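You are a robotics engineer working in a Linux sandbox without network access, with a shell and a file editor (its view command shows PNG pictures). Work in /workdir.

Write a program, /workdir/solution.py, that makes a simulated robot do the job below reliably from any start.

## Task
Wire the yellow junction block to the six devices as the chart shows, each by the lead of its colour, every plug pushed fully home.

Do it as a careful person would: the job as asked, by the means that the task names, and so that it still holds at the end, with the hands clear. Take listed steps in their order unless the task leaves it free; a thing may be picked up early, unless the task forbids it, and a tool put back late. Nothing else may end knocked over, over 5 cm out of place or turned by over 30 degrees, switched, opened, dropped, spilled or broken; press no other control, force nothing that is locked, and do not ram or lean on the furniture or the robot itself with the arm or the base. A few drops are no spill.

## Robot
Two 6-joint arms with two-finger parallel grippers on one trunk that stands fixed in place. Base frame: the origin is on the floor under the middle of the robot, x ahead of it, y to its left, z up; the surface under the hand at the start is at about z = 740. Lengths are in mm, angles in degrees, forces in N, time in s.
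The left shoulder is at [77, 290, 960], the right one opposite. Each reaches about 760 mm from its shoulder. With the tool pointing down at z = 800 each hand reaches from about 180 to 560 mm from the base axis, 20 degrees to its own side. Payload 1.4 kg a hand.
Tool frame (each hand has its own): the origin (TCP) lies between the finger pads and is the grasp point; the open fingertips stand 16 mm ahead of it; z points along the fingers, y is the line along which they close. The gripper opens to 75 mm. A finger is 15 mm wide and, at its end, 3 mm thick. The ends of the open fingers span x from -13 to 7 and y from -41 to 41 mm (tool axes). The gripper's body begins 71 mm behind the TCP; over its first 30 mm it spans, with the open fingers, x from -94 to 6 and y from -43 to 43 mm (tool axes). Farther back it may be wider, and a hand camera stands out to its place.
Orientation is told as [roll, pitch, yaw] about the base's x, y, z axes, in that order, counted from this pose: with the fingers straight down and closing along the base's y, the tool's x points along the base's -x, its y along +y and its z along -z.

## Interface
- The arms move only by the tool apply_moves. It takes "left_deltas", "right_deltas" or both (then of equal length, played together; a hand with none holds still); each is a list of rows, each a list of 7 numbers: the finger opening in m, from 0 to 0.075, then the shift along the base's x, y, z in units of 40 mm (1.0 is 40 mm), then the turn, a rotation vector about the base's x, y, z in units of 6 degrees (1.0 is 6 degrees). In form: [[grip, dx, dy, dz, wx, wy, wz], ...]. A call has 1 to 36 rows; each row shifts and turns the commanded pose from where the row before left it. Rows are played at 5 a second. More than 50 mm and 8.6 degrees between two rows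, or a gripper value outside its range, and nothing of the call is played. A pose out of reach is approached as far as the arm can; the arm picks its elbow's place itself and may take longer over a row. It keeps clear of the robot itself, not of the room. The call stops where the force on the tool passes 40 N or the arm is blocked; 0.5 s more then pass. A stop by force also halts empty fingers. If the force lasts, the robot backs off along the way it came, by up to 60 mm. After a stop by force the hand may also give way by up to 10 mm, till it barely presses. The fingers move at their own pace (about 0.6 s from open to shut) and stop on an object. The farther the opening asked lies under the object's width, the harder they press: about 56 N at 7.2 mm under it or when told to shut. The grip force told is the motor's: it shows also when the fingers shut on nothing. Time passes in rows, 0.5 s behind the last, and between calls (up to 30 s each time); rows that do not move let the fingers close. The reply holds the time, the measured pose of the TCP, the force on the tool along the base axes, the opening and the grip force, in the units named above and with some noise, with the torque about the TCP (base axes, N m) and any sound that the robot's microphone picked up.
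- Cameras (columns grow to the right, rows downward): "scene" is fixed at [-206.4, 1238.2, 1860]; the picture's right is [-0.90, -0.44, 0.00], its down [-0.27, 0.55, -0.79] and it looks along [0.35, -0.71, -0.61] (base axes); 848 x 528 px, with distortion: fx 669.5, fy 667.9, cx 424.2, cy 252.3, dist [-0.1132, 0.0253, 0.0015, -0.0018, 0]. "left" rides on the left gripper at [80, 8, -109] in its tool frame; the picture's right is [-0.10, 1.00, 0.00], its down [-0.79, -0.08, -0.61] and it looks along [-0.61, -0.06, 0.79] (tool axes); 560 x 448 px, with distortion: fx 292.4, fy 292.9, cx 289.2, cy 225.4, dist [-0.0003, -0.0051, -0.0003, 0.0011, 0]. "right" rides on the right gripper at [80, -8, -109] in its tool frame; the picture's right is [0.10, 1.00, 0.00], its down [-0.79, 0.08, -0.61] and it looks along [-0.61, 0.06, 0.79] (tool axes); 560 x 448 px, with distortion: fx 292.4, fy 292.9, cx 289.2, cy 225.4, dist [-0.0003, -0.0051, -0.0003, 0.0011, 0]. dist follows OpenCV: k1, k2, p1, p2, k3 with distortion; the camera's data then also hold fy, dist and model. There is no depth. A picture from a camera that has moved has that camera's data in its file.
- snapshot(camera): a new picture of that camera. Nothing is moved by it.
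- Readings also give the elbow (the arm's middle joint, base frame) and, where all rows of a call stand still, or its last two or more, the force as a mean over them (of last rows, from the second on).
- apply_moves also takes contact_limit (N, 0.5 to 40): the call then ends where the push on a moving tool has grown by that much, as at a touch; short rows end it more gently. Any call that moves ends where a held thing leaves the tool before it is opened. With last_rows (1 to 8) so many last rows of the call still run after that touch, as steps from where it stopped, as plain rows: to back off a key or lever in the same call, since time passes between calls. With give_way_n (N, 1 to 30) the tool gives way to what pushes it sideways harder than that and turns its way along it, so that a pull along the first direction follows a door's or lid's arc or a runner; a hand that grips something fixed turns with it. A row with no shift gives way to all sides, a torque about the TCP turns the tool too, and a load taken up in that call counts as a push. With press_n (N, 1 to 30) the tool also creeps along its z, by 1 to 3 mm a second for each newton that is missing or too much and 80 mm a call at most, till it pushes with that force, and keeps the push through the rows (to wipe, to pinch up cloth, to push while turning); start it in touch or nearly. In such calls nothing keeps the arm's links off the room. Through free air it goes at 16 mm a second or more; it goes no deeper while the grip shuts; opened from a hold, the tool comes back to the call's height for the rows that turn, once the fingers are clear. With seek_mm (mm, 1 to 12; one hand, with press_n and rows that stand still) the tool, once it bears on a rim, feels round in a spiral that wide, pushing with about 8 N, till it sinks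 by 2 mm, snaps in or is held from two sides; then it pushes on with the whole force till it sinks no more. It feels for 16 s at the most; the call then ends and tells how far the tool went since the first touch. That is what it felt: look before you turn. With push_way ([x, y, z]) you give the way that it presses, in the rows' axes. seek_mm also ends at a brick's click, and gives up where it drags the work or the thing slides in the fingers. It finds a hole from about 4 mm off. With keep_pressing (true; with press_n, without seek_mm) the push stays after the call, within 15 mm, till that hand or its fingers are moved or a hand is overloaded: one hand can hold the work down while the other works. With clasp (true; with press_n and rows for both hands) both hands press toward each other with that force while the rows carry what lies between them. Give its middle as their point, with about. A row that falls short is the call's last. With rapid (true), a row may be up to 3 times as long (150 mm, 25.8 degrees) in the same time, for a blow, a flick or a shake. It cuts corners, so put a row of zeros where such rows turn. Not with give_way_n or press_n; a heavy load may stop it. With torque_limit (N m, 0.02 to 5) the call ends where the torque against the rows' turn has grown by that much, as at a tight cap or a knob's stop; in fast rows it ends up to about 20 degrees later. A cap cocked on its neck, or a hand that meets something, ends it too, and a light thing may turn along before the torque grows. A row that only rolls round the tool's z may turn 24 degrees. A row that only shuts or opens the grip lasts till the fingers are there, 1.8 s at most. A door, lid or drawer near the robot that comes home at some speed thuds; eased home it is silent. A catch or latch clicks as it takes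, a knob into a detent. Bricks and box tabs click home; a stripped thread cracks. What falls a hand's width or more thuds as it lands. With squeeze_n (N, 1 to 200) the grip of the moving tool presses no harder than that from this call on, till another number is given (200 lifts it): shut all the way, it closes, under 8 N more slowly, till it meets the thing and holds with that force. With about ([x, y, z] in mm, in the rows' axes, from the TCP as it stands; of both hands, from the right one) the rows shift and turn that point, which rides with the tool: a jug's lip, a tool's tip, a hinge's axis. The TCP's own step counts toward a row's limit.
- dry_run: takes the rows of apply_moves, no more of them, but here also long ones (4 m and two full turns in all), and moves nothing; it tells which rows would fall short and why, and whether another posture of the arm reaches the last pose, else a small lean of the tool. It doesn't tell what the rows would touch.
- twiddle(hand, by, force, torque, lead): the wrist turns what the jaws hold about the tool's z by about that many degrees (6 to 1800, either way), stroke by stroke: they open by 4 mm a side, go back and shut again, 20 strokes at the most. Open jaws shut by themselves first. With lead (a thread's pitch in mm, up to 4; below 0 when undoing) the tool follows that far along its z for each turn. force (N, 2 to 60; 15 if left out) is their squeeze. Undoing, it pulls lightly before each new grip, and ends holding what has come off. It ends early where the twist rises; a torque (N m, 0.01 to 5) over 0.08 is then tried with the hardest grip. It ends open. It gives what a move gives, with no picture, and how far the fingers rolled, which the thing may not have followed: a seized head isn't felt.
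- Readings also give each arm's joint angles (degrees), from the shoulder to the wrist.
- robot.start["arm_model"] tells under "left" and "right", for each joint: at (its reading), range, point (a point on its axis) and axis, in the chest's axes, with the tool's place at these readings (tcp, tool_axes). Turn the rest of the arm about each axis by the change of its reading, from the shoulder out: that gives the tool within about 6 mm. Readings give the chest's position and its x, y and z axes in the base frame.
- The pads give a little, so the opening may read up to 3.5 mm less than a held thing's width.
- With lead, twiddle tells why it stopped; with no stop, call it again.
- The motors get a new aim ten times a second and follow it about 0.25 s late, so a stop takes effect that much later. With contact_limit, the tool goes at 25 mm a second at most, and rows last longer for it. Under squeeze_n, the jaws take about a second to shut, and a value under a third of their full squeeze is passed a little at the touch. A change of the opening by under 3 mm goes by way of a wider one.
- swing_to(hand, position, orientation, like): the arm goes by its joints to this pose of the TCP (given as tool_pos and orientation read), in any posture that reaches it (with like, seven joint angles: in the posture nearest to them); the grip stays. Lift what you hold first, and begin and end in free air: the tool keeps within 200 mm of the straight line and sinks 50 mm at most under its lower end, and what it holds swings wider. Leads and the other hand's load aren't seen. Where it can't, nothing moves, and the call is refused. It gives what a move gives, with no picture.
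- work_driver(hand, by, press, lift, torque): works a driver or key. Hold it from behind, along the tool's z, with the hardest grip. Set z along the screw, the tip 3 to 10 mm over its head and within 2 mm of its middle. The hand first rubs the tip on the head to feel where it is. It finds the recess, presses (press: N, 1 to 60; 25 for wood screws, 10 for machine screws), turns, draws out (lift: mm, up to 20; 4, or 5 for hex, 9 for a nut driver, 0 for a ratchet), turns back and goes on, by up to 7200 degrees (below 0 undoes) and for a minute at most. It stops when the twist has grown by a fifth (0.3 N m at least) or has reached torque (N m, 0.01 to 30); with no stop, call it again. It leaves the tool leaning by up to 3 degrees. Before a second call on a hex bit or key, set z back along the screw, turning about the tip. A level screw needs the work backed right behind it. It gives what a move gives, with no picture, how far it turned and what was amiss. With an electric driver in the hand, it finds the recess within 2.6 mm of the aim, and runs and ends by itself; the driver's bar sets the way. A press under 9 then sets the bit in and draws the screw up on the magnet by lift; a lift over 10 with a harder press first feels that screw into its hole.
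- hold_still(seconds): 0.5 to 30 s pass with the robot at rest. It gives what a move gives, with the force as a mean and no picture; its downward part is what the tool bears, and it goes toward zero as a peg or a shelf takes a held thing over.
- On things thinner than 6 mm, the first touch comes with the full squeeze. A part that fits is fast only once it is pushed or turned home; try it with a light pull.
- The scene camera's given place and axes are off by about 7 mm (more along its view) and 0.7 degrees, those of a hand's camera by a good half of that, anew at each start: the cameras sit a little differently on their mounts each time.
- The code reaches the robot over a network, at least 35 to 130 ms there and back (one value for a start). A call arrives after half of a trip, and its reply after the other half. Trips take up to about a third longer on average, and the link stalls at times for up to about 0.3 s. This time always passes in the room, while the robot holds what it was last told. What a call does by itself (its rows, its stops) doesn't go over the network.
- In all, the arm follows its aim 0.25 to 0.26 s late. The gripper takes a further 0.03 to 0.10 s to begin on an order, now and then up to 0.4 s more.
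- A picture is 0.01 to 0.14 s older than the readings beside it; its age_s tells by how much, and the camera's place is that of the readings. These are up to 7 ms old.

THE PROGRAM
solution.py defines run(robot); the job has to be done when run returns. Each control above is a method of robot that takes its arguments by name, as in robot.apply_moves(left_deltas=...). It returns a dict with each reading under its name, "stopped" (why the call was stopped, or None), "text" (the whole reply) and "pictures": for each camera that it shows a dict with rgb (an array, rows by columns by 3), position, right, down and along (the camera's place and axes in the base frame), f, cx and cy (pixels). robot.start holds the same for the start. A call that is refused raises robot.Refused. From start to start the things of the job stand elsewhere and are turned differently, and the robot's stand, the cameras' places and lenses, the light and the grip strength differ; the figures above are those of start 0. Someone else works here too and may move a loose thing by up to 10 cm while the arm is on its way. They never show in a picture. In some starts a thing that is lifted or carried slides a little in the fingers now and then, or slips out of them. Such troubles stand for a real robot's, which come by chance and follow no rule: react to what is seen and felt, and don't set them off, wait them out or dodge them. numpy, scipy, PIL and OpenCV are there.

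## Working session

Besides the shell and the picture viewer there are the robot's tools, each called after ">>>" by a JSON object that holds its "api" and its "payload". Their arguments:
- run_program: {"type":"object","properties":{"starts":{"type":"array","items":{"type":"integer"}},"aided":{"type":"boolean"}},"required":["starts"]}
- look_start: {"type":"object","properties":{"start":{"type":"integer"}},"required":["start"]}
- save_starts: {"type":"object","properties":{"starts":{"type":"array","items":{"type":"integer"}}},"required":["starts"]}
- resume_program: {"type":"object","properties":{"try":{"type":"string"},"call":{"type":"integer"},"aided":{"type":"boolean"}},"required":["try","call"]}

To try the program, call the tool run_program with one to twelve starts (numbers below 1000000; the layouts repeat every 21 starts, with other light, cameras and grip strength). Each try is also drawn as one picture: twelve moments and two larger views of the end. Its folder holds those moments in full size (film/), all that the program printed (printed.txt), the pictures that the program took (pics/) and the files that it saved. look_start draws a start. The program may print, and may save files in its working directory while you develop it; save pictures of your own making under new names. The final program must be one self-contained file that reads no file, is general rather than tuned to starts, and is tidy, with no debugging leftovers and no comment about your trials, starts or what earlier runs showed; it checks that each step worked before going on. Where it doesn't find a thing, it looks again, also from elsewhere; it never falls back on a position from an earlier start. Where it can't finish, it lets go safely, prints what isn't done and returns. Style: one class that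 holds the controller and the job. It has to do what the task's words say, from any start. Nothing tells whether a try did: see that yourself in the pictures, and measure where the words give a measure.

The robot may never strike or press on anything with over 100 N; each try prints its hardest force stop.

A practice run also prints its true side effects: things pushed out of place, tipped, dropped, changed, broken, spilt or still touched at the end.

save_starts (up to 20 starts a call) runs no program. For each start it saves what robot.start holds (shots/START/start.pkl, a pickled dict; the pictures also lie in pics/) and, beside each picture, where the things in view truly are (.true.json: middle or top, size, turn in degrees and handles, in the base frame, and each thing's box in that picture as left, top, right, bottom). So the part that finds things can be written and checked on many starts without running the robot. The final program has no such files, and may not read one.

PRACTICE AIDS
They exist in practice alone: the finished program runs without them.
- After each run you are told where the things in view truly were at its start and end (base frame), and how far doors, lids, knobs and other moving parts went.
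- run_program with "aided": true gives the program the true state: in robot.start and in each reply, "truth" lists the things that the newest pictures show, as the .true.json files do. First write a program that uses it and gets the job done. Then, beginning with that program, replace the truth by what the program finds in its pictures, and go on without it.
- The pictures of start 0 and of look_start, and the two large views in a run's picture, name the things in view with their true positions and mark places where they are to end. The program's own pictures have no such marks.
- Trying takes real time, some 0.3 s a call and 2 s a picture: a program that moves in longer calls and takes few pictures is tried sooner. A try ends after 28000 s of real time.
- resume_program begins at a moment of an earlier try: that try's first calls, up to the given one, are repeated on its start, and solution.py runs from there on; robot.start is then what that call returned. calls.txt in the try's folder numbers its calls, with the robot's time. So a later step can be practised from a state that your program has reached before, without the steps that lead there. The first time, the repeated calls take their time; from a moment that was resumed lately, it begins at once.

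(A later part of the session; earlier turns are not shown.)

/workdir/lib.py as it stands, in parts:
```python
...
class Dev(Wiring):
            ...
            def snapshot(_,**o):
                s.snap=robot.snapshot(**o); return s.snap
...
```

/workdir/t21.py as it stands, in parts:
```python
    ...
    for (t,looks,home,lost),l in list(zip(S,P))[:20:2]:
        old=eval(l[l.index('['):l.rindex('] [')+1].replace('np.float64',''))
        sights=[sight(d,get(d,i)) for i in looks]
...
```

```bash
cd /workdir && md5sum solution.py solution_final_v1.py && grep '^#' runs/024_start203/dev.txt | grep -v width | sed 's/np.float64//g' | cut -c1-230
```

```text
b0f5c35ef0824f0d63e4b84d8de1aeda  solution.py
b0ccd74f3cb52e594218a4be6a17b997  solution_final_v1.py
# 1175.7 {0: 'grey', 1: 'orange', 2: 'green', 3: 'purple', 4: 'black', 5: 'yellow', 9: 'grey', 11: 'orange', 8: 'green', 7: 'purple', 10: 'black', 6: 'yellow'} [  95.   57.   19.  -19.  -57.  -95. -267.  192.  269. -191. -344.  34
# 1175.7 ['grey lead', 'grey plug', 'grey plug', 'orange lead', 'orange plug', 'orange plug', 'green lead', 'green plug', 'green plug', 'purple lead', 'purple plug', 'purple plug', 'black lead', 'black plug', 'black plug', 'yellow
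# 1175.7 {'name': 'grey lead', 'centre': [403.0, -22.0, 760.0], 'corners': [[420.0, -134.0, 770.0], [489.0, -166.0, 780.0], [489.0, 120.0, 780.0], [385.0, 59.0, 754.0]], 'top_z': 780.0}
# 1175.7 {'name': 'grey plug', 'centre': [514.0, 120.0, 780.0], 'size': [14.0, 14.0, 54.0], 'yaw': -90.0, 'tilt': 91, 'foot_top_z': [773.0, 787.0]}
# 1175.7 {'name': 'grey plug', 'centre': [514.0, -166.0, 780.0], 'size': [14.0, 14.0, 54.0], 'yaw': -91.0, 'tilt': 90, 'foot_top_z': [773.0, 787.0]}
# 1175.7 {'name': 'orange lead', 'centre': [407.0, 230.0, 760.0], 'corners': [[442.0, 97.0, 765.0], [489.0, 82.0, 779.0], [489.0, 369.0, 779.0], [361.0, 285.0, 743.0]], 'top_z': 779.0}
# 1175.7 {'name': 'orange plug', 'centre': [514.0, 82.0, 780.0], 'size': [14.0, 14.0, 54.0], 'yaw': -90.0, 'tilt': 91, 'foot_top_z': [772.0, 787.0]}
# 1175.7 {'name': 'orange plug', 'centre': [514.0, 370.0, 780.0], 'size': [14.0, 14.0, 54.0], 'yaw': 89.0, 'tilt': 91, 'foot_top_z': [769.0, 790.0]}
# 1175.7 {'name': 'green lead', 'centre': [395.0, 168.0, 765.0], 'corners': [[353.0, 113.0, 754.0], [489.0, 44.0, 780.0], [489.0, 292.0, 781.0], [343.0, 217.0, 758.0]], 'top_z': 781.0}
# 1175.7 {'name': 'green plug', 'centre': [514.0, 293.0, 780.0], 'size': [14.0, 14.0, 54.0], 'yaw': -90.0, 'tilt': 89, 'foot_top_z': [773.0, 788.0]}
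# 1175.7 {'name': 'green plug', 'centre': [514.0, 44.0, 780.0], 'size': [14.0, 14.0, 54.0], 'yaw': -90.0, 'tilt': 90, 'foot_top_z': [773.0, 787.0]}
# 1175.7 {'name': 'purple lead', 'centre': [391.0, 111.0, 760.0], 'corners': [[331.0, 68.0, 744.0], [489.0, 7.0, 780.0], [489.0, 216.0, 780.0], [328.0, 151.0, 747.0]], 'top_z': 780.0}
# 1175.7 {'name': 'purple plug', 'centre': [514.0, 216.0, 780.0], 'size': [14.0, 14.0, 54.0], 'yaw': -90.0, 'tilt': 90, 'foot_top_z': [773.0, 787.0]}
# 1175.7 {'name': 'purple plug', 'centre': [514.0, 6.0, 780.0], 'size': [14.0, 14.0, 54.0], 'yaw': -91.0, 'tilt': 90, 'foot_top_z': [772.0, 788.0]}
# 1175.7 {'name': 'black lead', 'centre': [404.0, -174.0, 761.0], 'corners': [[424.0, -291.0, 766.0], [489.0, -320.0, 780.0], [489.0, -31.0, 780.0], [409.0, -66.0, 768.0]], 'top_z': 780.0}
# 1175.7 {'name': 'black plug', 'centre': [514.0, -32.0, 780.0], 'size': [14.0, 14.0, 54.0], 'yaw': -91.0, 'tilt': 90, 'foot_top_z': [772.0, 788.0]}
# 1175.7 {'name': 'black plug', 'centre': [514.0, -320.0, 780.0], 'size': [14.0, 14.0, 54.0], 'yaw': -90.0, 'tilt': 91, 'foot_top_z': [773.0, 787.0]}
# 1175.7 {'name': 'yellow lead', 'centre': [405.0, -164.0, 768.0], 'corners': [[332.0, -166.0, 778.0], [489.0, -243.0, 780.0], [489.0, -69.0, 780.0], [329.0, -158.0, 764.0]], 'top_z': 793.0}
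# 1185.1 T 9 gripped [('grey plug', [514.0, -166.0, 780.0], -91.0, 90, [773.0, 787.0])] []
# 1188.0 T 9 pushed 1.8 [('grey plug', [514.0, -166.0, 780.0], -91.0, 90, [773.0, 787.0])] []
# 1189.9 T 9 eased -2.5 [('grey plug', [514.0, -166.0, 780.0], -91.0, 90, [773.0, 787.0])] []
# 1191.0 T 9 opened [('grey plug', [514.0, -166.0, 780.0], -91.0, 90, [773.0, 787.0])] []
# 1193.4 T 9 away [('grey plug', [514.0, -166.0, 780.0], -91.0, 90, [773.0, 787.0])] []
# 1201.4 T 9 gripped [('grey plug', [514.0, -166.0, 780.0], -91.0, 90, [773.0, 787.0])] []
# 1204.2 T 9 pushed 1.2 [('grey plug', [514.0, -166.0, 780.0], -91.0, 90, [773.0, 787.0])] []
# 1206.1 T 9 eased -2.8 [('grey plug', [514.0, -166.0, 780.0], -91.0, 90, [773.0, 787.0])] []
# 1207.4 T 9 pull 2 -4.5 [('grey plug', [514.0, -166.0, 780.0], -91.0, 90, [773.0, 787.0])] []
# 1208.8 T 9 pull 4 -6.7 [('grey plug', [514.0, -166.0, 780.0], -91.0, 90, [773.0, 787.0])] []
# 1210.1 T 9 slack -4.0 [('grey plug', [514.0, -166.0, 780.0], -91.0, 90, [773.0, 787.0])] []
# 1211.2 T 9 opened [('grey plug', [514.0, -166.0, 780.0], -91.0, 90, [773.0, 787.0])] []
# 1213.6 T 9 away [('grey plug', [514.0, -166.0, 780.0], -91.0, 90, [773.0, 787.0])] []
# 1221.5 T 9 gripped [('grey plug', [514.0, -166.0, 780.0], -91.0, 90, [773.0, 787.0])] []
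# 1224.2 T 9 pushed 2.0 [('grey plug', [514.0, -166.0, 780.0], -91.0, 90, [773.0, 787.0])] []
# 1226.2 T 9 eased -2.2 [('grey plug', [514.0, -166.0, 780.0], -91.0, 90, [773.0, 787.0])] []
# 1227.5 T 9 pull 2 -3.7 [('grey plug', [514.0, -166.0, 780.0], -91.0, 90, [773.0, 787.0])] []
# 1228.9 T 9 pull 4 -6.3 [('grey plug', [514.0, -166.0, 780.0], -91.0, 90, [773.0, 787.0])] []
# 1230.2 T 9 pull 6 -7.3 [('grey plug', [513.0, -166.0, 780.0], -91.0, 89, [773.0, 787.0])] []
# 1231.5 T 9 slack -3.8 [('grey plug', [513.0, -166.0, 780.0], -91.0, 90, [773.0, 787.0])] []
# 1232.7 T 9 opened [('grey plug', [513.0, -166.0, 780.0], -91.0, 90, [773.0, 787.0])] []
# 1235.0 T 9 away [('grey plug', [513.0, -166.0, 780.0], -91.0, 90, [773.0, 787.0])] []
# 1242.8 T 9 gripped [('grey plug', [513.0, -166.0, 780.0], -92.0, 90, [773.0, 787.0])] []
# 1245.6 T 9 pushed 2.2 [('grey plug', [514.0, -166.0, 780.0], -91.0, 90, [773.0, 787.0])] []
# 1247.5 T 9 eased -2.4 [('grey plug', [514.0, -166.0, 780.0], -91.0, 89, [773.0, 788.0])] []
# 1248.9 T 9 pull 2 -3.5 [('grey plug', [514.0, -166.0, 780.0], -91.0, 89, [773.0, 787.0])] []
# 1250.2 T 9 pull 4 -6.1 [('grey plug', [514.0, -166.0, 780.0], -91.0, 89, [773.0, 787.0])] []
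# 1251.5 T 9 pull 6 -7.1 [('grey plug', [513.0, -166.0, 780.0], -91.0, 89, [773.0, 788.0])] []
# 1252.9 T 9 pull 8 -9.4 [('grey plug', [512.0, -166.0, 781.0], -91.0, 89, [773.0, 788.0])] []
# 1254.4 T 9 slack -5.3 [('grey plug', [512.0, -166.0, 780.0], -91.0, 89, [773.0, 788.0])] []
# 1255.5 T 9 opened [('grey plug', [512.0, -166.0, 780.0], -91.0, 89, [773.0, 788.0])] []
# 1257.9 T 9 away [('grey plug', [512.0, -166.0, 780.0], -91.0, 89, [773.0, 788.0])] []
# 1266.8 T 9 gripped [('grey plug', [512.0, -166.0, 781.0], -91.0, 89, [773.0, 788.0])] []
# 1269.6 T 9 pushed 3.6 [('grey plug', [514.0, -166.0, 780.0], -91.0, 89, [773.0, 788.0])] []
# 1271.7 T 9 eased -1.0 [('grey plug', [514.0, -166.0, 780.0], -91.0, 89, [773.0, 788.0])] []
# 1273.0 T 9 pull 2 -2.6 [('grey plug', [514.0, -166.0, 780.0], -91.0, 89, [773.0, 788.0])] []
# 1274.4 T 9 pull 4 -5.0 [('grey plug', [514.0, -166.0, 780.0], -91.0, 89, [773.0, 788.0])] []
# 1275.8 T 9 pull 6 -6.0 [('grey plug', [513.0, -166.0, 780.0], -91.0, 89, [773.0, 788.0])] []
# 1277.1 T 9 pull 8 -45.6 [('grey plug', [465.0, -176.0, 769.0], -90.0, 78, [757.0, 781.0])] ['heard: pop']
# 1281.6 T 9 back -0.8 [('grey plug', [514.0, -166.0, 780.0], -90.0, 90, [773.0, 787.0])] ['heard: snap']
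# 1282.8 T 9 opened [('grey plug', [514.0, -166.0, 780.0], -90.0, 90, [773.0, 787.0])] []
# 1285.2 T 9 away [('grey plug', [514.0, -166.0, 780.0], -90.0, 90, [773.0, 787.0])] []
# 1293.9 T 10 gripped [('black plug', [513.0, -320.0, 780.0], -92.0, 90, [773.0, 787.0])] []
# 1296.7 T 10 pushed 1.1 [('black plug', [514.0, -320.0, 780.0], -91.0, 90, [773.0, 787.0])] []
# 1298.6 T 10 eased -3.0 [('black plug', [514.0, -320.0, 780.0], -91.0, 90, [773.0, 787.0])] []
# 1300.0 T 10 opened [('black plug', [514.0, -320.0, 780.0], -91.0, 90, [773.0, 787.0])] []
# 1302.4 T 10 away [('black plug', [514.0, -320.0, 780.0], -91.0, 90, [773.0, 787.0])] []
# 1310.4 T 10 gripped [('black plug', [514.0, -320.0, 780.0], -91.0, 90, [773.0, 787.0])] []
# 1313.1 T 10 pushed 1.6 [('black plug', [514.0, -320.0, 780.0], -91.0, 90, [773.0, 787.0])] []
# 1315.1 T 10 eased -2.5 [('black plug', [514.0, -320.0, 780.0], -91.0, 90, [773.0, 787.0])] []
# 1316.4 T 10 pull 2 -4.1 [('black plug', [514.0, -320.0, 780.0], -91.0, 90, [773.0, 787.0])] []
# 1317.7 T 10 pull 4 -6.1 [('black plug', [514.0, -320.0, 780.0], -91.0, 90, [773.0, 787.0])] []
# 1319.1 T 10 slack -3.2 [('black plug', [514.0, -320.0, 780.0], -91.0, 90, [773.0, 787.0])] []
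# 1320.2 T 10 opened [('black plug', [514.0, -320.0, 780.0], -91.0, 90, [773.0, 787.0])] []
# 1322.6 T 10 away [('black plug', [514.0, -320.0, 780.0], -91.0, 90, [773.0, 787.0])] []
# 1330.4 T 10 gripped [('black plug', [513.0, -320.0, 780.0], -91.0, 90, [773.0, 787.0])] []
# 1333.2 T 10 pushed 1.8 [('black plug', [514.0, -320.0, 780.0], -91.0, 90, [773.0, 787.0])] []
# 1335.1 T 10 eased -2.2 [('black plug', [514.0, -320.0, 780.0], -91.0, 90, [773.0, 787.0])] []
# 1336.4 T 10 pull 2 -3.5 [('black plug', [514.0, -320.0, 780.0], -91.0, 90, [773.0, 787.0])] []
# 1337.8 T 10 pull 4 -5.4 [('black plug', [514.0, -320.0, 780.0], -91.0, 90, [773.0, 787.0])] []
# 1339.1 T 10 pull 6 -8.1 [('black plug', [512.0, -320.0, 780.0], -91.0, 90, [773.0, 787.0])] []
# 1340.4 T 10 slack -4.9 [('black plug', [512.0, -320.0, 780.0], -91.0, 89, [773.0, 787.0])] []
# 1341.6 T 10 opened [('black plug', [512.0, -320.0, 780.0], -91.0, 89, [773.0, 787.0])] []
# 1344.2 T 10 away [('black plug', [512.0, -320.0, 780.0], -91.0, 89, [773.0, 787.0])] []
# 1352.0 T 10 gripped [('black plug', [512.0, -320.0, 780.0], -91.0, 90, [773.0, 787.0])] []
# 1354.7 T 10 pushed 3.2 [('black plug', [514.0, -320.0, 780.0], -91.0, 90, [773.0, 787.0])] []
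# 1356.7 T 10 eased -0.9 [('black plug', [514.0, -320.0, 780.0], -91.0, 90, [773.0, 787.0])] []
# 1358.0 T 10 pull 2 -2.4 [('black plug', [514.0, -320.0, 780.0], -91.0, 90, [773.0, 787.0])] []
# 1359.3 T 10 pull 4 -4.2 [('black plug', [513.0, -320.0, 780.0], -91.0, 90, [773.0, 787.0])] []
# 1360.7 T 10 pull 6 -7.3 [('black plug', [511.0, -320.0, 780.0], -91.0, 89, [773.0, 787.0])] []
# 1362.0 T 10 pull 8 -59.7 [('black plug', [456.0, -318.0, 768.0], -91.0, 77, [755.0, 780.0])] ['heard: pop']
# 1366.5 T 10 back -0.5 [('black plug', [514.0, -320.0, 780.0], -91.0, 90, [773.0, 787.0])] ['heard: snap']
# 1367.7 T 10 opened [('black plug', [514.0, -320.0, 780.0], -91.0, 90, [773.0, 787.0])] []
# 1370.0 T 10 away [('black plug', [514.0, -320.0, 780.0], -91.0, 90, [773.0, 787.0])] []
```

```bash
cd /workdir && cp solution_final_v1.py solution.py && for r in 023_start423 023_start439; do echo $r; grep snapshot runs/$r/calls.txt | tail -10 | tr '\n' ';'; echo; done; sed -n '388,502p' runs/023_start423/calls.txt | awk '{printf "%s:%s ", $1,$2}'
```

```text
023_start423
395 885.8 s snapshot;396 886.0 s snapshot;480 1052.2 s snapshot;483 1057.5 s snapshot;485 1060.3 s snapshot;486 1060.6 s snapshot;496 1079.6 s snapshot;499 1084.8 s snapshot;501 1087.7 s snapshot;502 1087.9 s snapshot;
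023_start439
353 784.2 s snapshot;360 800.9 s snapshot;369 817.3 s snapshot;372 822.4 s snapshot;374 825.1 s snapshot;375 825.2 s snapshot;464 990.1 s snapshot;467 995.1 s snapshot;469 997.6 s snapshot;470 997.8 s snapshot;
388:875.0 389:877.6 390:877.8 391:880.5 392:883.0 393:883.1 394:885.6 395:885.8 396:886.0 397:889.7 398:892.4 399:893.4 400:897.2 401:898.4 402:899.9 403:901.7 404:904.3 405:905.4 406:909.2 407:910.3 408:911.7 409:913.6 410:916.2 411:917.2 412:921.1 413:922.1 414:923.6 415:925.8 416:928.4 417:929.7 418:930.9 419:931.9 420:935.8 421:936.8 422:938.3 423:940.3 424:943.0 425:944.2 426:945.2 427:949.1 428:950.1 429:951.6 430:953.6 431:956.3 432:957.5 433:958.5 434:962.4 435:963.5 436:964.9 437:967.3 438:969.9 439:972.6 440:973.6 441:977.5 442:978.5 443:980.0 444:982.0 445:984.6 446:985.7 447:989.7 448:991.2 449:992.7 450:994.7 451:997.4 452:998.6 453:999.6 454:1003.5 455:1004.8 456:1006.2 457:1008.5 458:1011.1 459:1012.5 460:1013.5 461:1017.4 462:1018.4 463:1019.8 464:1021.7 465:1024.3 466:1025.5 467:1026.6 468:1030.4 469:1031.5 470:1032.9 471:1034.8 472:1037.4 473:1038.6 474:1039.7 475:1043.5 476:1044.6 477:1046.0 478:1049.7 479:1052.1 480:1052.2 481:1054.7 482:1057.4 483:1057.5 484:1060.2 485:1060.3 486:1060.6 487:1061.9 488:1064.6 489:1067.2 490:1068.2 491:1072.1 492:1073.1 493:1074.6 494:1077.0 495:1079.4 496:1079.6 497:1082.1 498:1084.7 499:1084.8 500:1087.6 501:1087.7 502:1087.9 
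```

```bash
cd /workdir && cat > solution.py <<'EOF'
def run(robot):
    for cam in ('scene', 'right'):
        r = robot.snapshot(camera=cam)
        print(cam, [(t['name'][:2], t['centre'], t['yaw'], t['tilt']) for t in r['truth'] if 'plug' in t['name'] and (t['centre'][0] < 514 or abs(t['tilt'] - 90) > 1 or abs(abs(t['yaw']) - 90) > 1 or 'yellow' in t['name'])])
EOF
```

```text
(no output)
```

>>> {"api": "resume_program", "payload": {"try": "023_start423", "call": 396, "aided": true}}

```text
start 423: the program ran to its end; ended at 886 s after 2 calls; force stops 0; side effects: none; picture: runs/025_start423/film.png
truly, at the start (base frame, mm): grey lead middle [267.0, 6.0, 744.0]; grey plug middle [390.0, 69.0, 747.0], turned -80.0 degrees; grey plug middle [404.0, -14.0, 747.0], turned -80.0 degrees; orange lead middle [286.0, 269.0, 743.0]; orange plug middle [422.0, 296.0, 747.0], turned -96.0 degrees; orange plug middle [413.0, 213.0, 747.0], turned -96.0 degrees; green lead middle [349.0, -338.0, 743.0]; green plug middle [467.0, -264.0, 747.0], turned -76.0 degrees; green plug middle [488.0, -346.0, 747.0], turned -76.0 degrees; purple lead middle [348.0, 372.0, 743.0]; purple plug middle [475.0, 428.0, 747.0], turned -84.0 degrees; purple plug middle [484.0, 344.0, 747.0], turned -84.0 degrees; black lead middle [349.0, 64.0, 743.0]; black plug middle [482.0, 102.0, 747.0], turned -91.0 degrees; black plug middle [480.0, 18.0, 747.0], turned -92.0 degrees; yellow lead middle [289.0, -146.0, 743.0]
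truly, at the end (base frame, mm): grey lead middle [403.0, -23.0, 761.0]; grey plug middle [514.0, 119.0, 780.0], turned -89.0 degrees; grey plug middle [514.0, -166.0, 780.0], turned -91.0 degrees; orange lead middle [408.0, 232.0, 762.0]; orange plug middle [513.0, 82.0, 779.0], turned -90.0 degrees; orange plug middle [514.0, 370.0, 780.0], turned 90.0 degrees; green lead middle [420.0, 166.0, 769.0]; green plug middle [514.0, 44.0, 780.0], turned -91.0 degrees; green plug middle [514.0, 293.0, 780.0], turned -90.0 degrees; purple lead middle [391.0, 110.0, 758.0]; purple plug middle [514.0, 216.0, 780.0], turned -90.0 degrees; purple plug middle [514.0, 6.0, 780.0], turned -90.0 degrees; black lead middle [403.0, -175.0, 756.0]; black plug middle [514.0, -33.0, 780.0], turned -89.0 degrees; black plug middle [511.0, -320.0, 778.0], turned -90.0 degrees; yellow lead middle [391.0, -165.0, 771.0]
scene [('or', [513.0, 82.0, 779.0], -90.0, 93), ('bl', [511.0, -320.0, 778.0], -90.0, 95)]
right [('or', [513.0, 82.0, 779.0], -90.0, 93), ('bl', [511.0, -320.0, 778.0], -90.0, 95)]
```

>>> {"api": "resume_program", "payload": {"try": "023_start439", "call": 375, "aided": true}}

```text
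start 439: the program ran to its end; ended at 825 s after 2 calls; force stops 0; side effects: none; picture: runs/026_start439/film.png
truly, at the start (base frame, mm): grey lead middle [332.0, -36.0, 743.0]; grey plug middle [467.0, -4.0, 747.0], turned -94.0 degrees; grey plug middle [461.0, -88.0, 747.0], turned -95.0 degrees; orange lead middle [302.0, 187.0, 743.0]; orange plug middle [407.0, 277.0, 747.0], turned -67.0 degrees; orange plug middle [440.0, 200.0, 747.0], turned -67.0 degrees; green lead middle [288.0, -302.0, 743.0]; green plug middle [423.0, -273.0, 747.0], turned -95.0 degrees; green plug middle [416.0, -356.0, 747.0], turned -95.0 degrees; purple lead middle [353.0, 360.0, 743.0]; purple plug middle [483.0, 408.0, 747.0], turned -87.0 degrees; purple plug middle [487.0, 324.0, 747.0], turned -87.0 degrees; black lead middle [272.0, 55.0, 743.0]; black plug middle [393.0, 123.0, 747.0], turned -78.0 degrees; black plug middle [410.0, 40.0, 747.0], turned -78.0 degrees; yellow lead middle [313.0, -200.0, 743.0]
truly, at the end (base frame, mm): grey lead middle [409.0, -21.0, 770.0]; grey plug middle [514.0, -166.0, 780.0], turned -90.0 degrees; grey plug middle [513.0, 119.0, 779.0], turned -86.0 degrees; orange lead middle [404.0, 226.0, 758.0]; orange plug middle [514.0, 370.0, 780.0], turned -90.0 degrees; orange plug middle [514.0, 82.0, 780.0], turned -90.0 degrees; green lead middle [397.0, 162.0, 762.0]; green plug middle [514.0, 44.0, 780.0], turned -90.0 degrees; purple lead middle [398.0, 122.0, 770.0]; purple plug middle [514.0, 6.0, 780.0], turned -90.0 degrees; purple plug middle [514.0, 216.0, 780.0], turned 91.0 degrees; black lead middle [407.0, -180.0, 765.0]; black plug middle [514.0, -320.0, 780.0], turned 90.0 degrees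; black plug middle [514.0, -32.0, 780.0], turned -90.0 degrees; yellow lead middle [391.0, -167.0, 772.0]; yellow plug middle [514.0, -243.0, 780.0], turned 90.0 degrees
scene [('gr', [513.0, 119.0, 779.0], -86.0, 93), ('ye', [514.0, -243.0, 780.0], 90.0, 90)]
right [('gr', [513.0, 119.0, 779.0], -86.0, 93), ('ye', [514.0, -243.0, 780.0], 90.0, 90)]
```

```bash
cd /workdir && cp solution_final_v1.py solution.py
```

```text
(no output)
```

```bash
cd /workdir && md5sum solution.py runs/023_start439/solution.py
```

```text
b0ccd74f3cb52e594218a4be6a17b997  solution.py
b0ccd74f3cb52e594218a4be6a17b997  runs/023_start439/solution.py
```

>>> {"api": "run_program", "payload": {"starts": [505,506,508,512,514,516]}}

```text
start 505: the program ran to its end; ended at 1005 s after 464 calls; force stops 0; side effects: none; picture: runs/027_start505/film.png
truly, at the start (base frame, mm): grey lead middle [335.0, -50.0, 743.0]; grey plug middle [471.0, -21.0, 747.0], turned -96.0 degrees; grey plug middle [462.0, -105.0, 747.0], turned -96.0 degrees; orange lead middle [266.0, 198.0, 743.0]; orange plug middle [394.0, 251.0, 747.0], turned -85.0 degrees; orange plug middle [402.0, 168.0, 747.0], turned -85.0 degrees; green lead middle [255.0, -250.0, 743.0]; green plug middle [371.0, -174.0, 747.0], turned -74.0 degrees; green plug middle [394.0, -255.0, 747.0], turned -74.0 degrees; purple lead middle [339.0, 370.0, 743.0]; purple plug middle [475.0, 395.0, 747.0], turned -97.0 degrees; purple plug middle [465.0, 312.0, 747.0], turned -97.0 degrees; black lead middle [344.0, 90.0, 743.0]; black plug middle [477.0, 127.0, 747.0], turned -92.0 degrees; black plug middle [475.0, 43.0, 747.0], turned -92.0 degrees; yellow lead middle [340.0, -219.0, 745.0]
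truly, at the end (base frame, mm): grey lead middle [405.0, -28.0, 772.0]; grey plug middle [514.0, -166.0, 779.0], turned 91.0 degrees; grey plug middle [514.0, 120.0, 780.0], turned -90.0 degrees; orange lead middle [407.0, 230.0, 761.0]; orange plug middle [514.0, 82.0, 780.0], turned -90.0 degrees; orange plug middle [514.0, 370.0, 780.0], turned 89.0 degrees; green lead middle [419.0, 166.0, 766.0]; green plug middle [514.0, 44.0, 780.0], turned -90.0 degrees; green plug middle [514.0, 293.0, 779.0], turned -90.0 degrees; purple lead middle [391.0, 112.0, 758.0]; purple plug middle [514.0, 216.0, 780.0], turned -90.0 degrees; purple plug middle [514.0, 6.0, 780.0], turned -90.0 degrees; black lead middle [404.0, -176.0, 761.0]; black plug middle [514.0, -32.0, 780.0], turned -90.0 degrees; black plug middle [514.0, -320.0, 780.0], turned -90.0 degrees; yellow lead middle [390.0, -152.0, 756.0]
All six leads are plugged in.

start 506: the program ran to its end; ended at 1203 s after 570 calls; force stops 0; side effects: none; picture: runs/027_start506/film.png
truly, at the start (base frame, mm): grey lead middle [335.0, -25.0, 743.0]; grey plug middle [472.0, -6.0, 747.0], turned -100.0 degrees; grey plug middle [458.0, -89.0, 747.0], turned -100.0 degrees; orange lead middle [257.0, 195.0, 744.0]; orange plug middle [388.0, 258.0, 747.0], turned -76.0 degrees; orange plug middle [383.0, 191.0, 747.0], turned -73.0 degrees; green lead middle [260.0, -360.0, 742.0]; green plug middle [354.0, -258.0, 747.0], turned -59.0 degrees; green plug middle [396.0, -331.0, 747.0], turned -60.0 degrees; purple lead middle [341.0, 236.0, 743.0]; purple plug middle [454.0, 312.0, 747.0], turned -74.0 degrees; purple plug middle [481.0, 233.0, 747.0], turned -74.0 degrees; black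 lead middle [274.0, 116.0, 745.0]; black plug middle [410.0, 118.0, 747.0], turned -107.0 degrees; black plug middle [393.0, 43.0, 747.0], turned -108.0 degrees; yellow lead middle [328.0, -259.0, 744.0]
truly, at the end (base frame, mm): grey lead middle [403.0, -22.0, 762.0]; grey plug middle [514.0, 120.0, 780.0], turned -90.0 degrees; grey plug middle [514.0, -166.0, 780.0], turned -90.0 degrees; orange lead middle [408.0, 231.0, 758.0]; orange plug middle [514.0, 82.0, 780.0], turned -90.0 degrees; orange plug middle [514.0, 370.0, 780.0], turned 89.0 degrees; green lead middle [396.0, 162.0, 764.0]; green plug middle [514.0, 293.0, 780.0], turned -90.0 degrees; green plug middle [514.0, 44.0, 780.0], turned -90.0 degrees; purple lead middle [400.0, 122.0, 771.0]; purple plug middle [514.0, 6.0, 780.0], turned -90.0 degrees; purple plug middle [514.0, 216.0, 780.0], turned 89.0 degrees; black lead middle [407.0, -180.0, 764.0]; black plug middle [514.0, -320.0, 780.0], turned 90.0 degrees; black plug middle [513.0, -32.0, 779.0], turned -90.0 degrees; yellow lead middle [393.0, -170.0, 769.0]
All six leads are plugged in.

start 508: the program ran to its end; ended at 1047 s after 492 calls; force stops 0; side effects: none; picture: runs/027_start508/film.png
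truly, at the start (base frame, mm): grey lead middle [318.0, -137.0, 744.0]; grey plug middle [401.0, -27.0, 747.0], turned -56.0 degrees; grey plug middle [452.0, -95.0, 747.0], turned -57.0 degrees; orange lead middle [321.0, 270.0, 745.0]; orange plug middle [449.0, 299.0, 748.0], turned 112.0 degrees; orange plug middle [438.0, 233.0, 747.0], turned 63.0 degrees; green lead middle [319.0, -345.0, 743.0]; green plug middle [444.0, -286.0, 747.0], turned -82.0 degrees; green plug middle [455.0, -370.0, 747.0], turned -82.0 degrees; purple lead middle [306.0, 389.0, 743.0]; purple plug middle [444.0, 407.0, 747.0], turned -100.0 degrees; purple plug middle [429.0, 325.0, 747.0], turned -100.0 degrees; black lead middle [341.0, 133.0, 743.0]; black plug middle [476.0, 137.0, 747.0], turned -105.0 degrees; black plug middle [462.0, 61.0, 747.0], turned -104.0 degrees; yellow lead middle [287.0, -191.0, 743.0]
truly, at the end (base frame, mm): grey lead middle [408.0, -14.0, 772.0]; grey plug middle [514.0, -166.0, 780.0], turned -90.0 degrees; grey plug middle [514.0, 120.0, 780.0], turned 90.0 degrees; orange lead middle [404.0, 227.0, 762.0]; orange plug middle [514.0, 82.0, 779.0], turned 90.0 degrees; orange plug middle [514.0, 370.0, 780.0], turned 90.0 degrees; green lead middle [396.0, 167.0, 762.0]; green plug middle [514.0, 293.0, 780.0], turned -89.0 degrees; green plug middle [514.0, 44.0, 780.0], turned -90.0 degrees; purple lead middle [391.0, 109.0, 758.0]; purple plug middle [514.0, 216.0, 780.0], turned -90.0 degrees; purple plug middle [514.0, 6.0, 780.0], turned -90.0 degrees; black lead middle [403.0, -176.0, 761.0]; black plug middle [514.0, -32.0, 780.0], turned -90.0 degrees; black plug middle [513.0, -320.0, 779.0], turned -90.0 degrees; yellow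 lead middle [409.0, -155.0, 759.0]
Trying again: the lead has slipped out of the right hand.
All six leads are plugged in.

start 512: the program ran to its end; ended at 1034 s after 487 calls; force stops 0; side effects: none; picture: runs/027_start512/film.png
truly, at the start (base frame, mm): grey lead middle [294.0, -34.0, 744.0]; grey plug middle [444.0, -16.0, 747.0], turned -96.0 degrees; grey plug middle [403.0, -98.0, 747.0], turned -95.0 degrees; orange lead middle [278.0, 157.0, 744.0]; orange plug middle [414.0, 176.0, 747.0], turned -102.0 degrees; orange plug middle [396.0, 72.0, 747.0], turned -110.0 degrees; green lead middle [255.0, -189.0, 743.0]; green plug middle [393.0, -198.0, 747.0], turned -111.0 degrees; green plug middle [362.0, -276.0, 747.0], turned -111.0 degrees; purple lead middle [325.0, 356.0, 743.0]; purple plug middle [460.0, 388.0, 747.0], turned -94.0 degrees; purple plug middle [454.0, 305.0, 747.0], turned -94.0 degrees; black lead middle [332.0, 69.0, 743.0]; black plug middle [457.0, 121.0, 747.0], turned -90.0 degrees; black plug middle [470.0, 35.0, 747.0], turned -90.0 degrees; yellow lead middle [323.0, -94.0, 743.0]
truly, at the end (base frame, mm): grey lead middle [407.0, -29.0, 770.0]; grey plug middle [514.0, -166.0, 780.0], turned 89.0 degrees; grey plug middle [514.0, 120.0, 780.0], turned -90.0 degrees; orange lead middle [408.0, 229.0, 760.0]; orange plug middle [514.0, 82.0, 780.0], turned -90.0 degrees; orange plug middle [514.0, 370.0, 780.0], turned 17.0 degrees; green lead middle [396.0, 171.0, 764.0]; green plug middle [514.0, 293.0, 779.0], turned -90.0 degrees; green plug middle [514.0, 44.0, 780.0], turned -90.0 degrees; purple lead middle [390.0, 110.0, 762.0]; purple plug middle [514.0, 216.0, 780.0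], turned -90.0 degrees; purple plug middle [514.0, 6.0, 780.0], turned -90.0 degrees; black lead middle [407.0, -181.0, 770.0]; black plug middle [514.0, -320.0, 780.0], turned 90.0 degrees; black plug middle [514.0, -32.0, 780.0], turned -91.0 degrees; yellow lead middle [393.0, -171.0, 767.0]
All six leads are plugged in.

start 514: the program ran to its end; ended at 1191 s after 568 calls; force stops 0; side effects: none; picture: runs/027_start514/film.png
truly, at the start (base frame, mm): grey lead middle [310.0, 18.0, 744.0]; grey plug middle [443.0, -7.0, 747.0], turned -116.0 degrees; grey plug middle [415.0, -73.0, 747.0], turned -116.0 degrees; orange lead middle [346.0, 242.0, 743.0]; orange plug middle [479.0, 283.0, 747.0], turned -90.0 degrees; orange plug middle [478.0, 199.0, 747.0], turned -90.0 degrees; green lead middle [266.0, -354.0, 743.0]; green plug middle [381.0, -276.0, 747.0], turned -74.0 degrees; green plug middle [405.0, -357.0, 747.0], turned -74.0 degrees; purple lead middle [285.0, 364.0, 743.0]; purple plug middle [416.0, 406.0, 747.0], turned -90.0 degrees; purple plug middle [417.0, 322.0, 747.0], turned -90.0 degrees; black lead middle [339.0, 77.0, 744.0]; black plug middle [465.0, 141.0, 747.0], turned -77.0 degrees; black plug middle [471.0, 65.0, 747.0], turned -79.0 degrees; yellow lead middle [341.0, -120.0, 743.0]
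truly, at the end (base frame, mm): grey lead middle [399.0, -35.0, 753.0]; grey plug middle [503.0, 106.0, 748.0], turned -97.0 degrees; grey plug middle [514.0, -166.0, 780.0], turned -90.0 degrees; orange lead middle [408.0, 221.0, 765.0]; orange plug middle [514.0, 82.0, 780.0], turned 90.0 degrees; orange plug middle [514.0, 370.0, 780.0], turned -90.0 degrees; green lead middle [396.0, 167.0, 759.0]; green plug middle [514.0, 293.0, 780.0], turned -90.0 degrees; green plug middle [514.0, 44.0, 780.0], turned -90.0 degrees; purple lead middle [396.0, 119.0, 772.0]; purple plug middle [514.0, 6.0, 780.0], turned -90.0 degrees; purple plug middle [514.0, 216.0, 780.0], turned 89.0 degrees; black lead middle [404.0, -174.0, 761.0]; black plug middle [514.0, -32.0, 780.0], turned -90.0 degrees; black plug middle [514.0, -320.0, 780.0], turned -90.0 degrees; yellow lead middle [401.0, -167.0, 770.0]
Trying again: the left fingers did not get a clean hold.
Trying again: the left fingers did not get a clean hold.
Trying again: the left fingers did not get a clean hold.
Trying again: the left fingers did not get a clean hold.
Not done: the grey lead(s).

start 516: the program ran to its end; ended at 1025 s after 464 calls; force stops 0; side effects: none; picture: runs/027_start516/film.png
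truly, at the start (base frame, mm): grey lead middle [314.0, -74.0, 745.0]; grey plug middle [417.0, -16.0, 747.0], turned -91.0 degrees; grey plug middle [469.0, -100.0, 747.0], turned -89.0 degrees; orange lead middle [327.0, 265.0, 743.0]; orange plug middle [472.0, 252.0, 747.0], turned -125.0 degrees; orange plug middle [424.0, 183.0, 747.0], turned -125.0 degrees; green lead middle [283.0, -278.0, 743.0]; green plug middle [394.0, -196.0, 747.0], turned -71.0 degrees; green plug middle [422.0, -275.0, 747.0], turned -71.0 degrees; purple lead middle [277.0, 360.0, 743.0]; purple plug middle [413.0, 388.0, 747.0], turned -96.0 degrees; purple plug middle [404.0, 304.0, 747.0], turned -96.0 degrees; black lead middle [279.0, 47.0, 743.0]; black plug middle [406.0, 102.0, 747.0], turned -84.0 degrees; black plug middle [415.0, 18.0, 747.0], turned -84.0 degrees; yellow lead middle [319.0, -84.0, 743.0]
truly, at the end (base frame, mm): grey lead middle [408.0, -18.0, 772.0]; grey plug middle [514.0, -166.0, 780.0], turned -91.0 degrees; grey plug middle [514.0, 120.0, 780.0], turned 63.0 degrees; orange lead middle [408.0, 231.0, 758.0]; orange plug middle [514.0, 82.0, 780.0], turned -90.0 degrees; orange plug middle [514.0, 370.0, 780.0], turned 90.0 degrees; green lead middle [396.0, 168.0, 760.0]; green plug middle [514.0, 293.0, 780.0], turned -90.0 degrees; green plug middle [514.0, 44.0, 780.0], turned -90.0 degrees; purple lead middle [394.0, 117.0, 772.0]; purple plug middle [514.0, 6.0, 779.0], turned -90.0 degrees; purple plug middle [514.0, 216.0, 780.0], turned 90.0 degrees; black lead middle [408.0, -181.0, 775.0]; black plug middle [514.0, -320.0, 780.0], turned 90.0 degrees; black plug middle [514.0, -32.0, 780.0], turned -90.0 degrees; yellow lead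 middle [396.0, -162.0, 772.0]
All six leads are plugged in.
```

```bash
cd /workdir && grep snapshot runs/027_start514/calls.txt | awk '{printf "%s:%s ", $1,$2}'; echo; ls runs/027_start514/pics | grep png | tr '\n' ' '; ls runs/027_start514/film
```

```text
4:7.6 6:10.2 8:13.3 10:15.7 12:18.2 14:20.9 16:23.4 18:26.2 21:32.3 23:35.8 25:39.2 27:42.1 29:45.0 31:48.0 33:50.7 35:53.8 38:60.8 41:66.3 44:71.4 46:74.2 47:74.3 49:80.5 63:133.2 73:150.6 76:155.7 78:158.3 79:158.5 81:164.6 89:178.4 99:196.6 102:201.7 104:204.2 105:204.4 107:211.4 118:260.1 128:277.5 131:282.9 133:285.6 134:285.7 136:292.4 144:309.9 154:327.3 157:332.4 159:334.9 160:335.1 162:339.3 174:392.6 184:410.7 187:415.8 189:418.3 190:418.5 192:423.6 200:442.4 209:458.7 212:463.8 214:466.7 215:466.9 217:471.1 228:520.1 238:538.5 241:543.6 243:546.3 244:546.4 246:550.7 255:569.4 264:585.8 267:590.9 269:593.7 270:593.8 272:598.7 288:655.6 297:672.8 300:677.9 302:680.6 303:680.8 319:741.7 329:758.9 332:764.0 334:766.6 335:766.7 337:771.3 347:787.5 357:805.8 360:810.9 362:813.5 363:813.6 365:816.7 378:869.2 387:885.6 390:890.9 392:893.6 393:893.7 395:897.5 404:912.1 413:929.2 416:934.3 418:937.1 419:937.2 509:1102.8 512:1108.0 514:1110.5 515:1110.7 528:1130.9 531:1136.0 533:1138.7 534:1138.9 545:1156.9 548:1162.0 550:1164.8 551:1164.9 562:1183.2 565:1188.3 567:1190.8 568:1191.0 
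000_left.png 000_right.png 000_scene.png 005_left.png 007_left.png 010_left.png 012_left.png 014_left.png 017_left.png 020_left.png 022_left.png 026_right.png 029_right.png 031_right.png 034_right.png 036_right.png 039_right.png 041_right.png 044_right.png 048_left.png 052_left.png 056_right.png 058_left.png 059_right.png 062_right.png 080_right.png 092_right.png 095_left.png 098_left.png 099_right.png 101_right.png 111_right.png 122_right.png 126_left.png 128_left.png 129_right.png 132_left.png 145_left.png 156_left.png 159_right.png 161_left.png 162_right.png 165_right.png 174_right.png 185_right.png 188_left.png 190_left.png 191_right.png 193_right.png 208_right.png 219_right.png 222_left.png 224_left.png 225_right.png 227_left.png 236_left.png 245_left.png 249_right.png 251_left.png 252_right.png 254_left.png 266_left.png 277_left.png 280_right.png 282_left.png 283_right.png 285_left.png 295_left.png 305_left.png 308_right.png 310_left.png 311_right.png 313_left.png 330_left.png 340_left.png 343_right.png 345_left.png 346_right.png 363_right.png 374_right.png 377_left.png 379_left.png 380_right.png 382_right.png 392_right.png 403_right.png 406_left.png 408_left.png 409_right.png 411_left.png 425_left.png 434_left.png 437_right.png 440_left.png 441_right.png 443_left.png 452_left.png 461_left.png 464_right.png 466_left.png 467_right.png 561_right.png 564_left.png 566_left.png 567_right.png 580_left.png 583_right.png 585_left.png 586_right.png 597_right.png 601_left.png 603_left.png 604_right.png 615_right.png 618_left.png 620_left.png 621_right.png 00_0s.png
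01_36s.png
02_61s.png
03_122s.png
04_177s.png
05_273s.png
06_344s.png
07_500s.png
08_719s.png
09_941s.png
10_1043s.png
11_1191s.png
```

View /workdir/runs/027_start514/film.png

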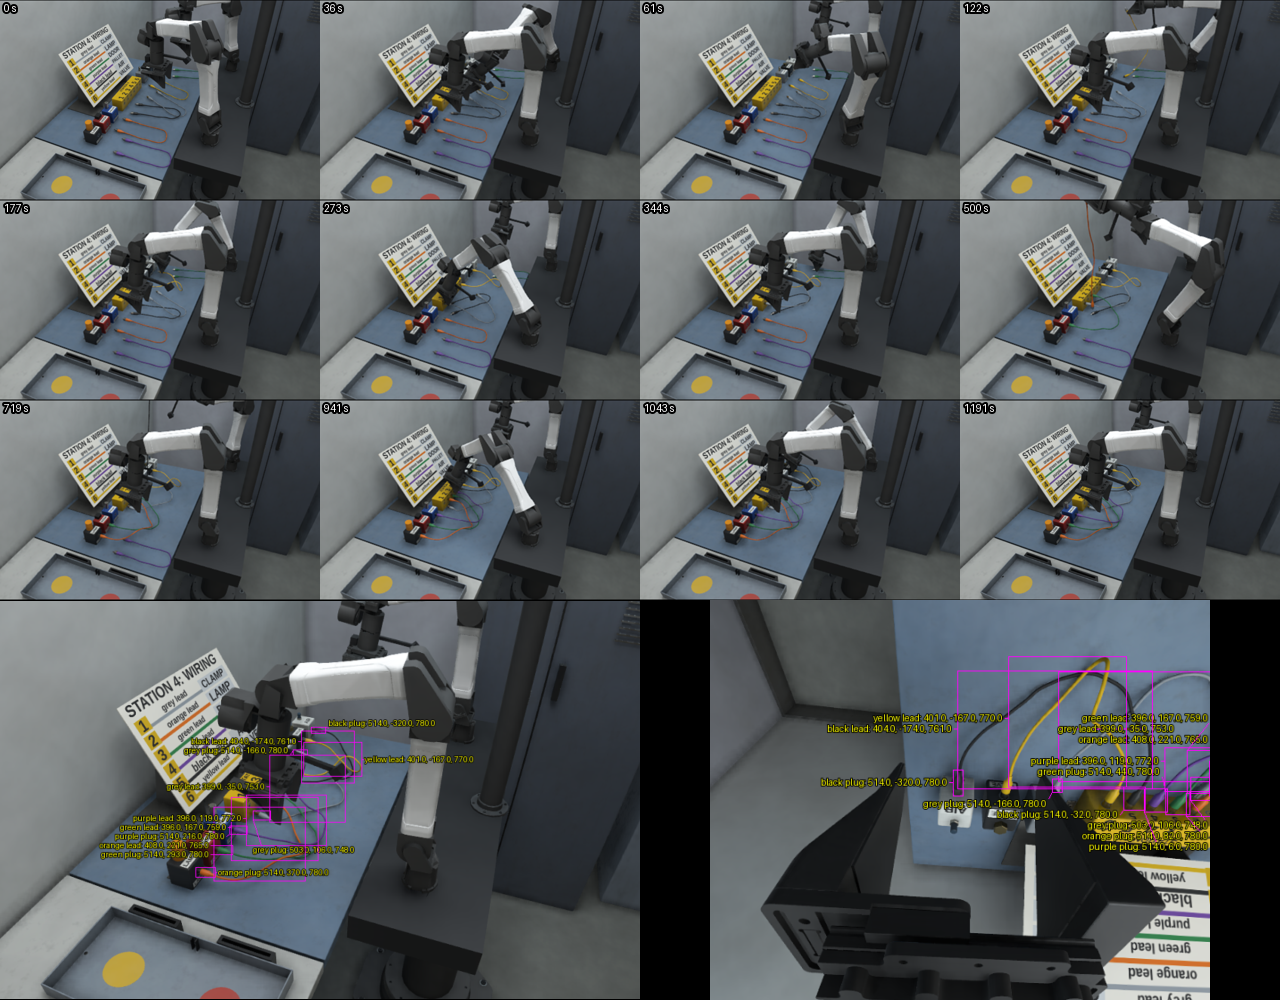

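```bash
cd /workdir && cat > m1.py <<'EOF'
import cv2, numpy as np, sys
r=sys.argv[1]; names=sys.argv[2:]
T=[]
for n in names:
    im=cv2.imread(f'runs/{r}/pics/{n}.png')[::-1,::-1]
    im=np.ascontiguousarray(cv2.resize(im[110:400,80:500],None,fx=.95,fy=.95,interpolation=cv2.INTER_AREA))
    cv2.putText(im,n,(5,18),cv2.FONT_HERSHEY_SIMPLEX,0.6,(255,255,255),2); T.append(im)
while len(T)%4: T.append(T[0]*0)
cv2.imwrite('tmp/m1.png',np.vstack([np.hstack(T[i:i+4]) for i in range(0,len(T),4)]))
EOF
python3 m1.py 027_start514 156_left 222_left 245_left 277_left 305_left 340_left 377_left 406_left 434_left 461_left 564_left 618_left
```

```text
(no output)
```

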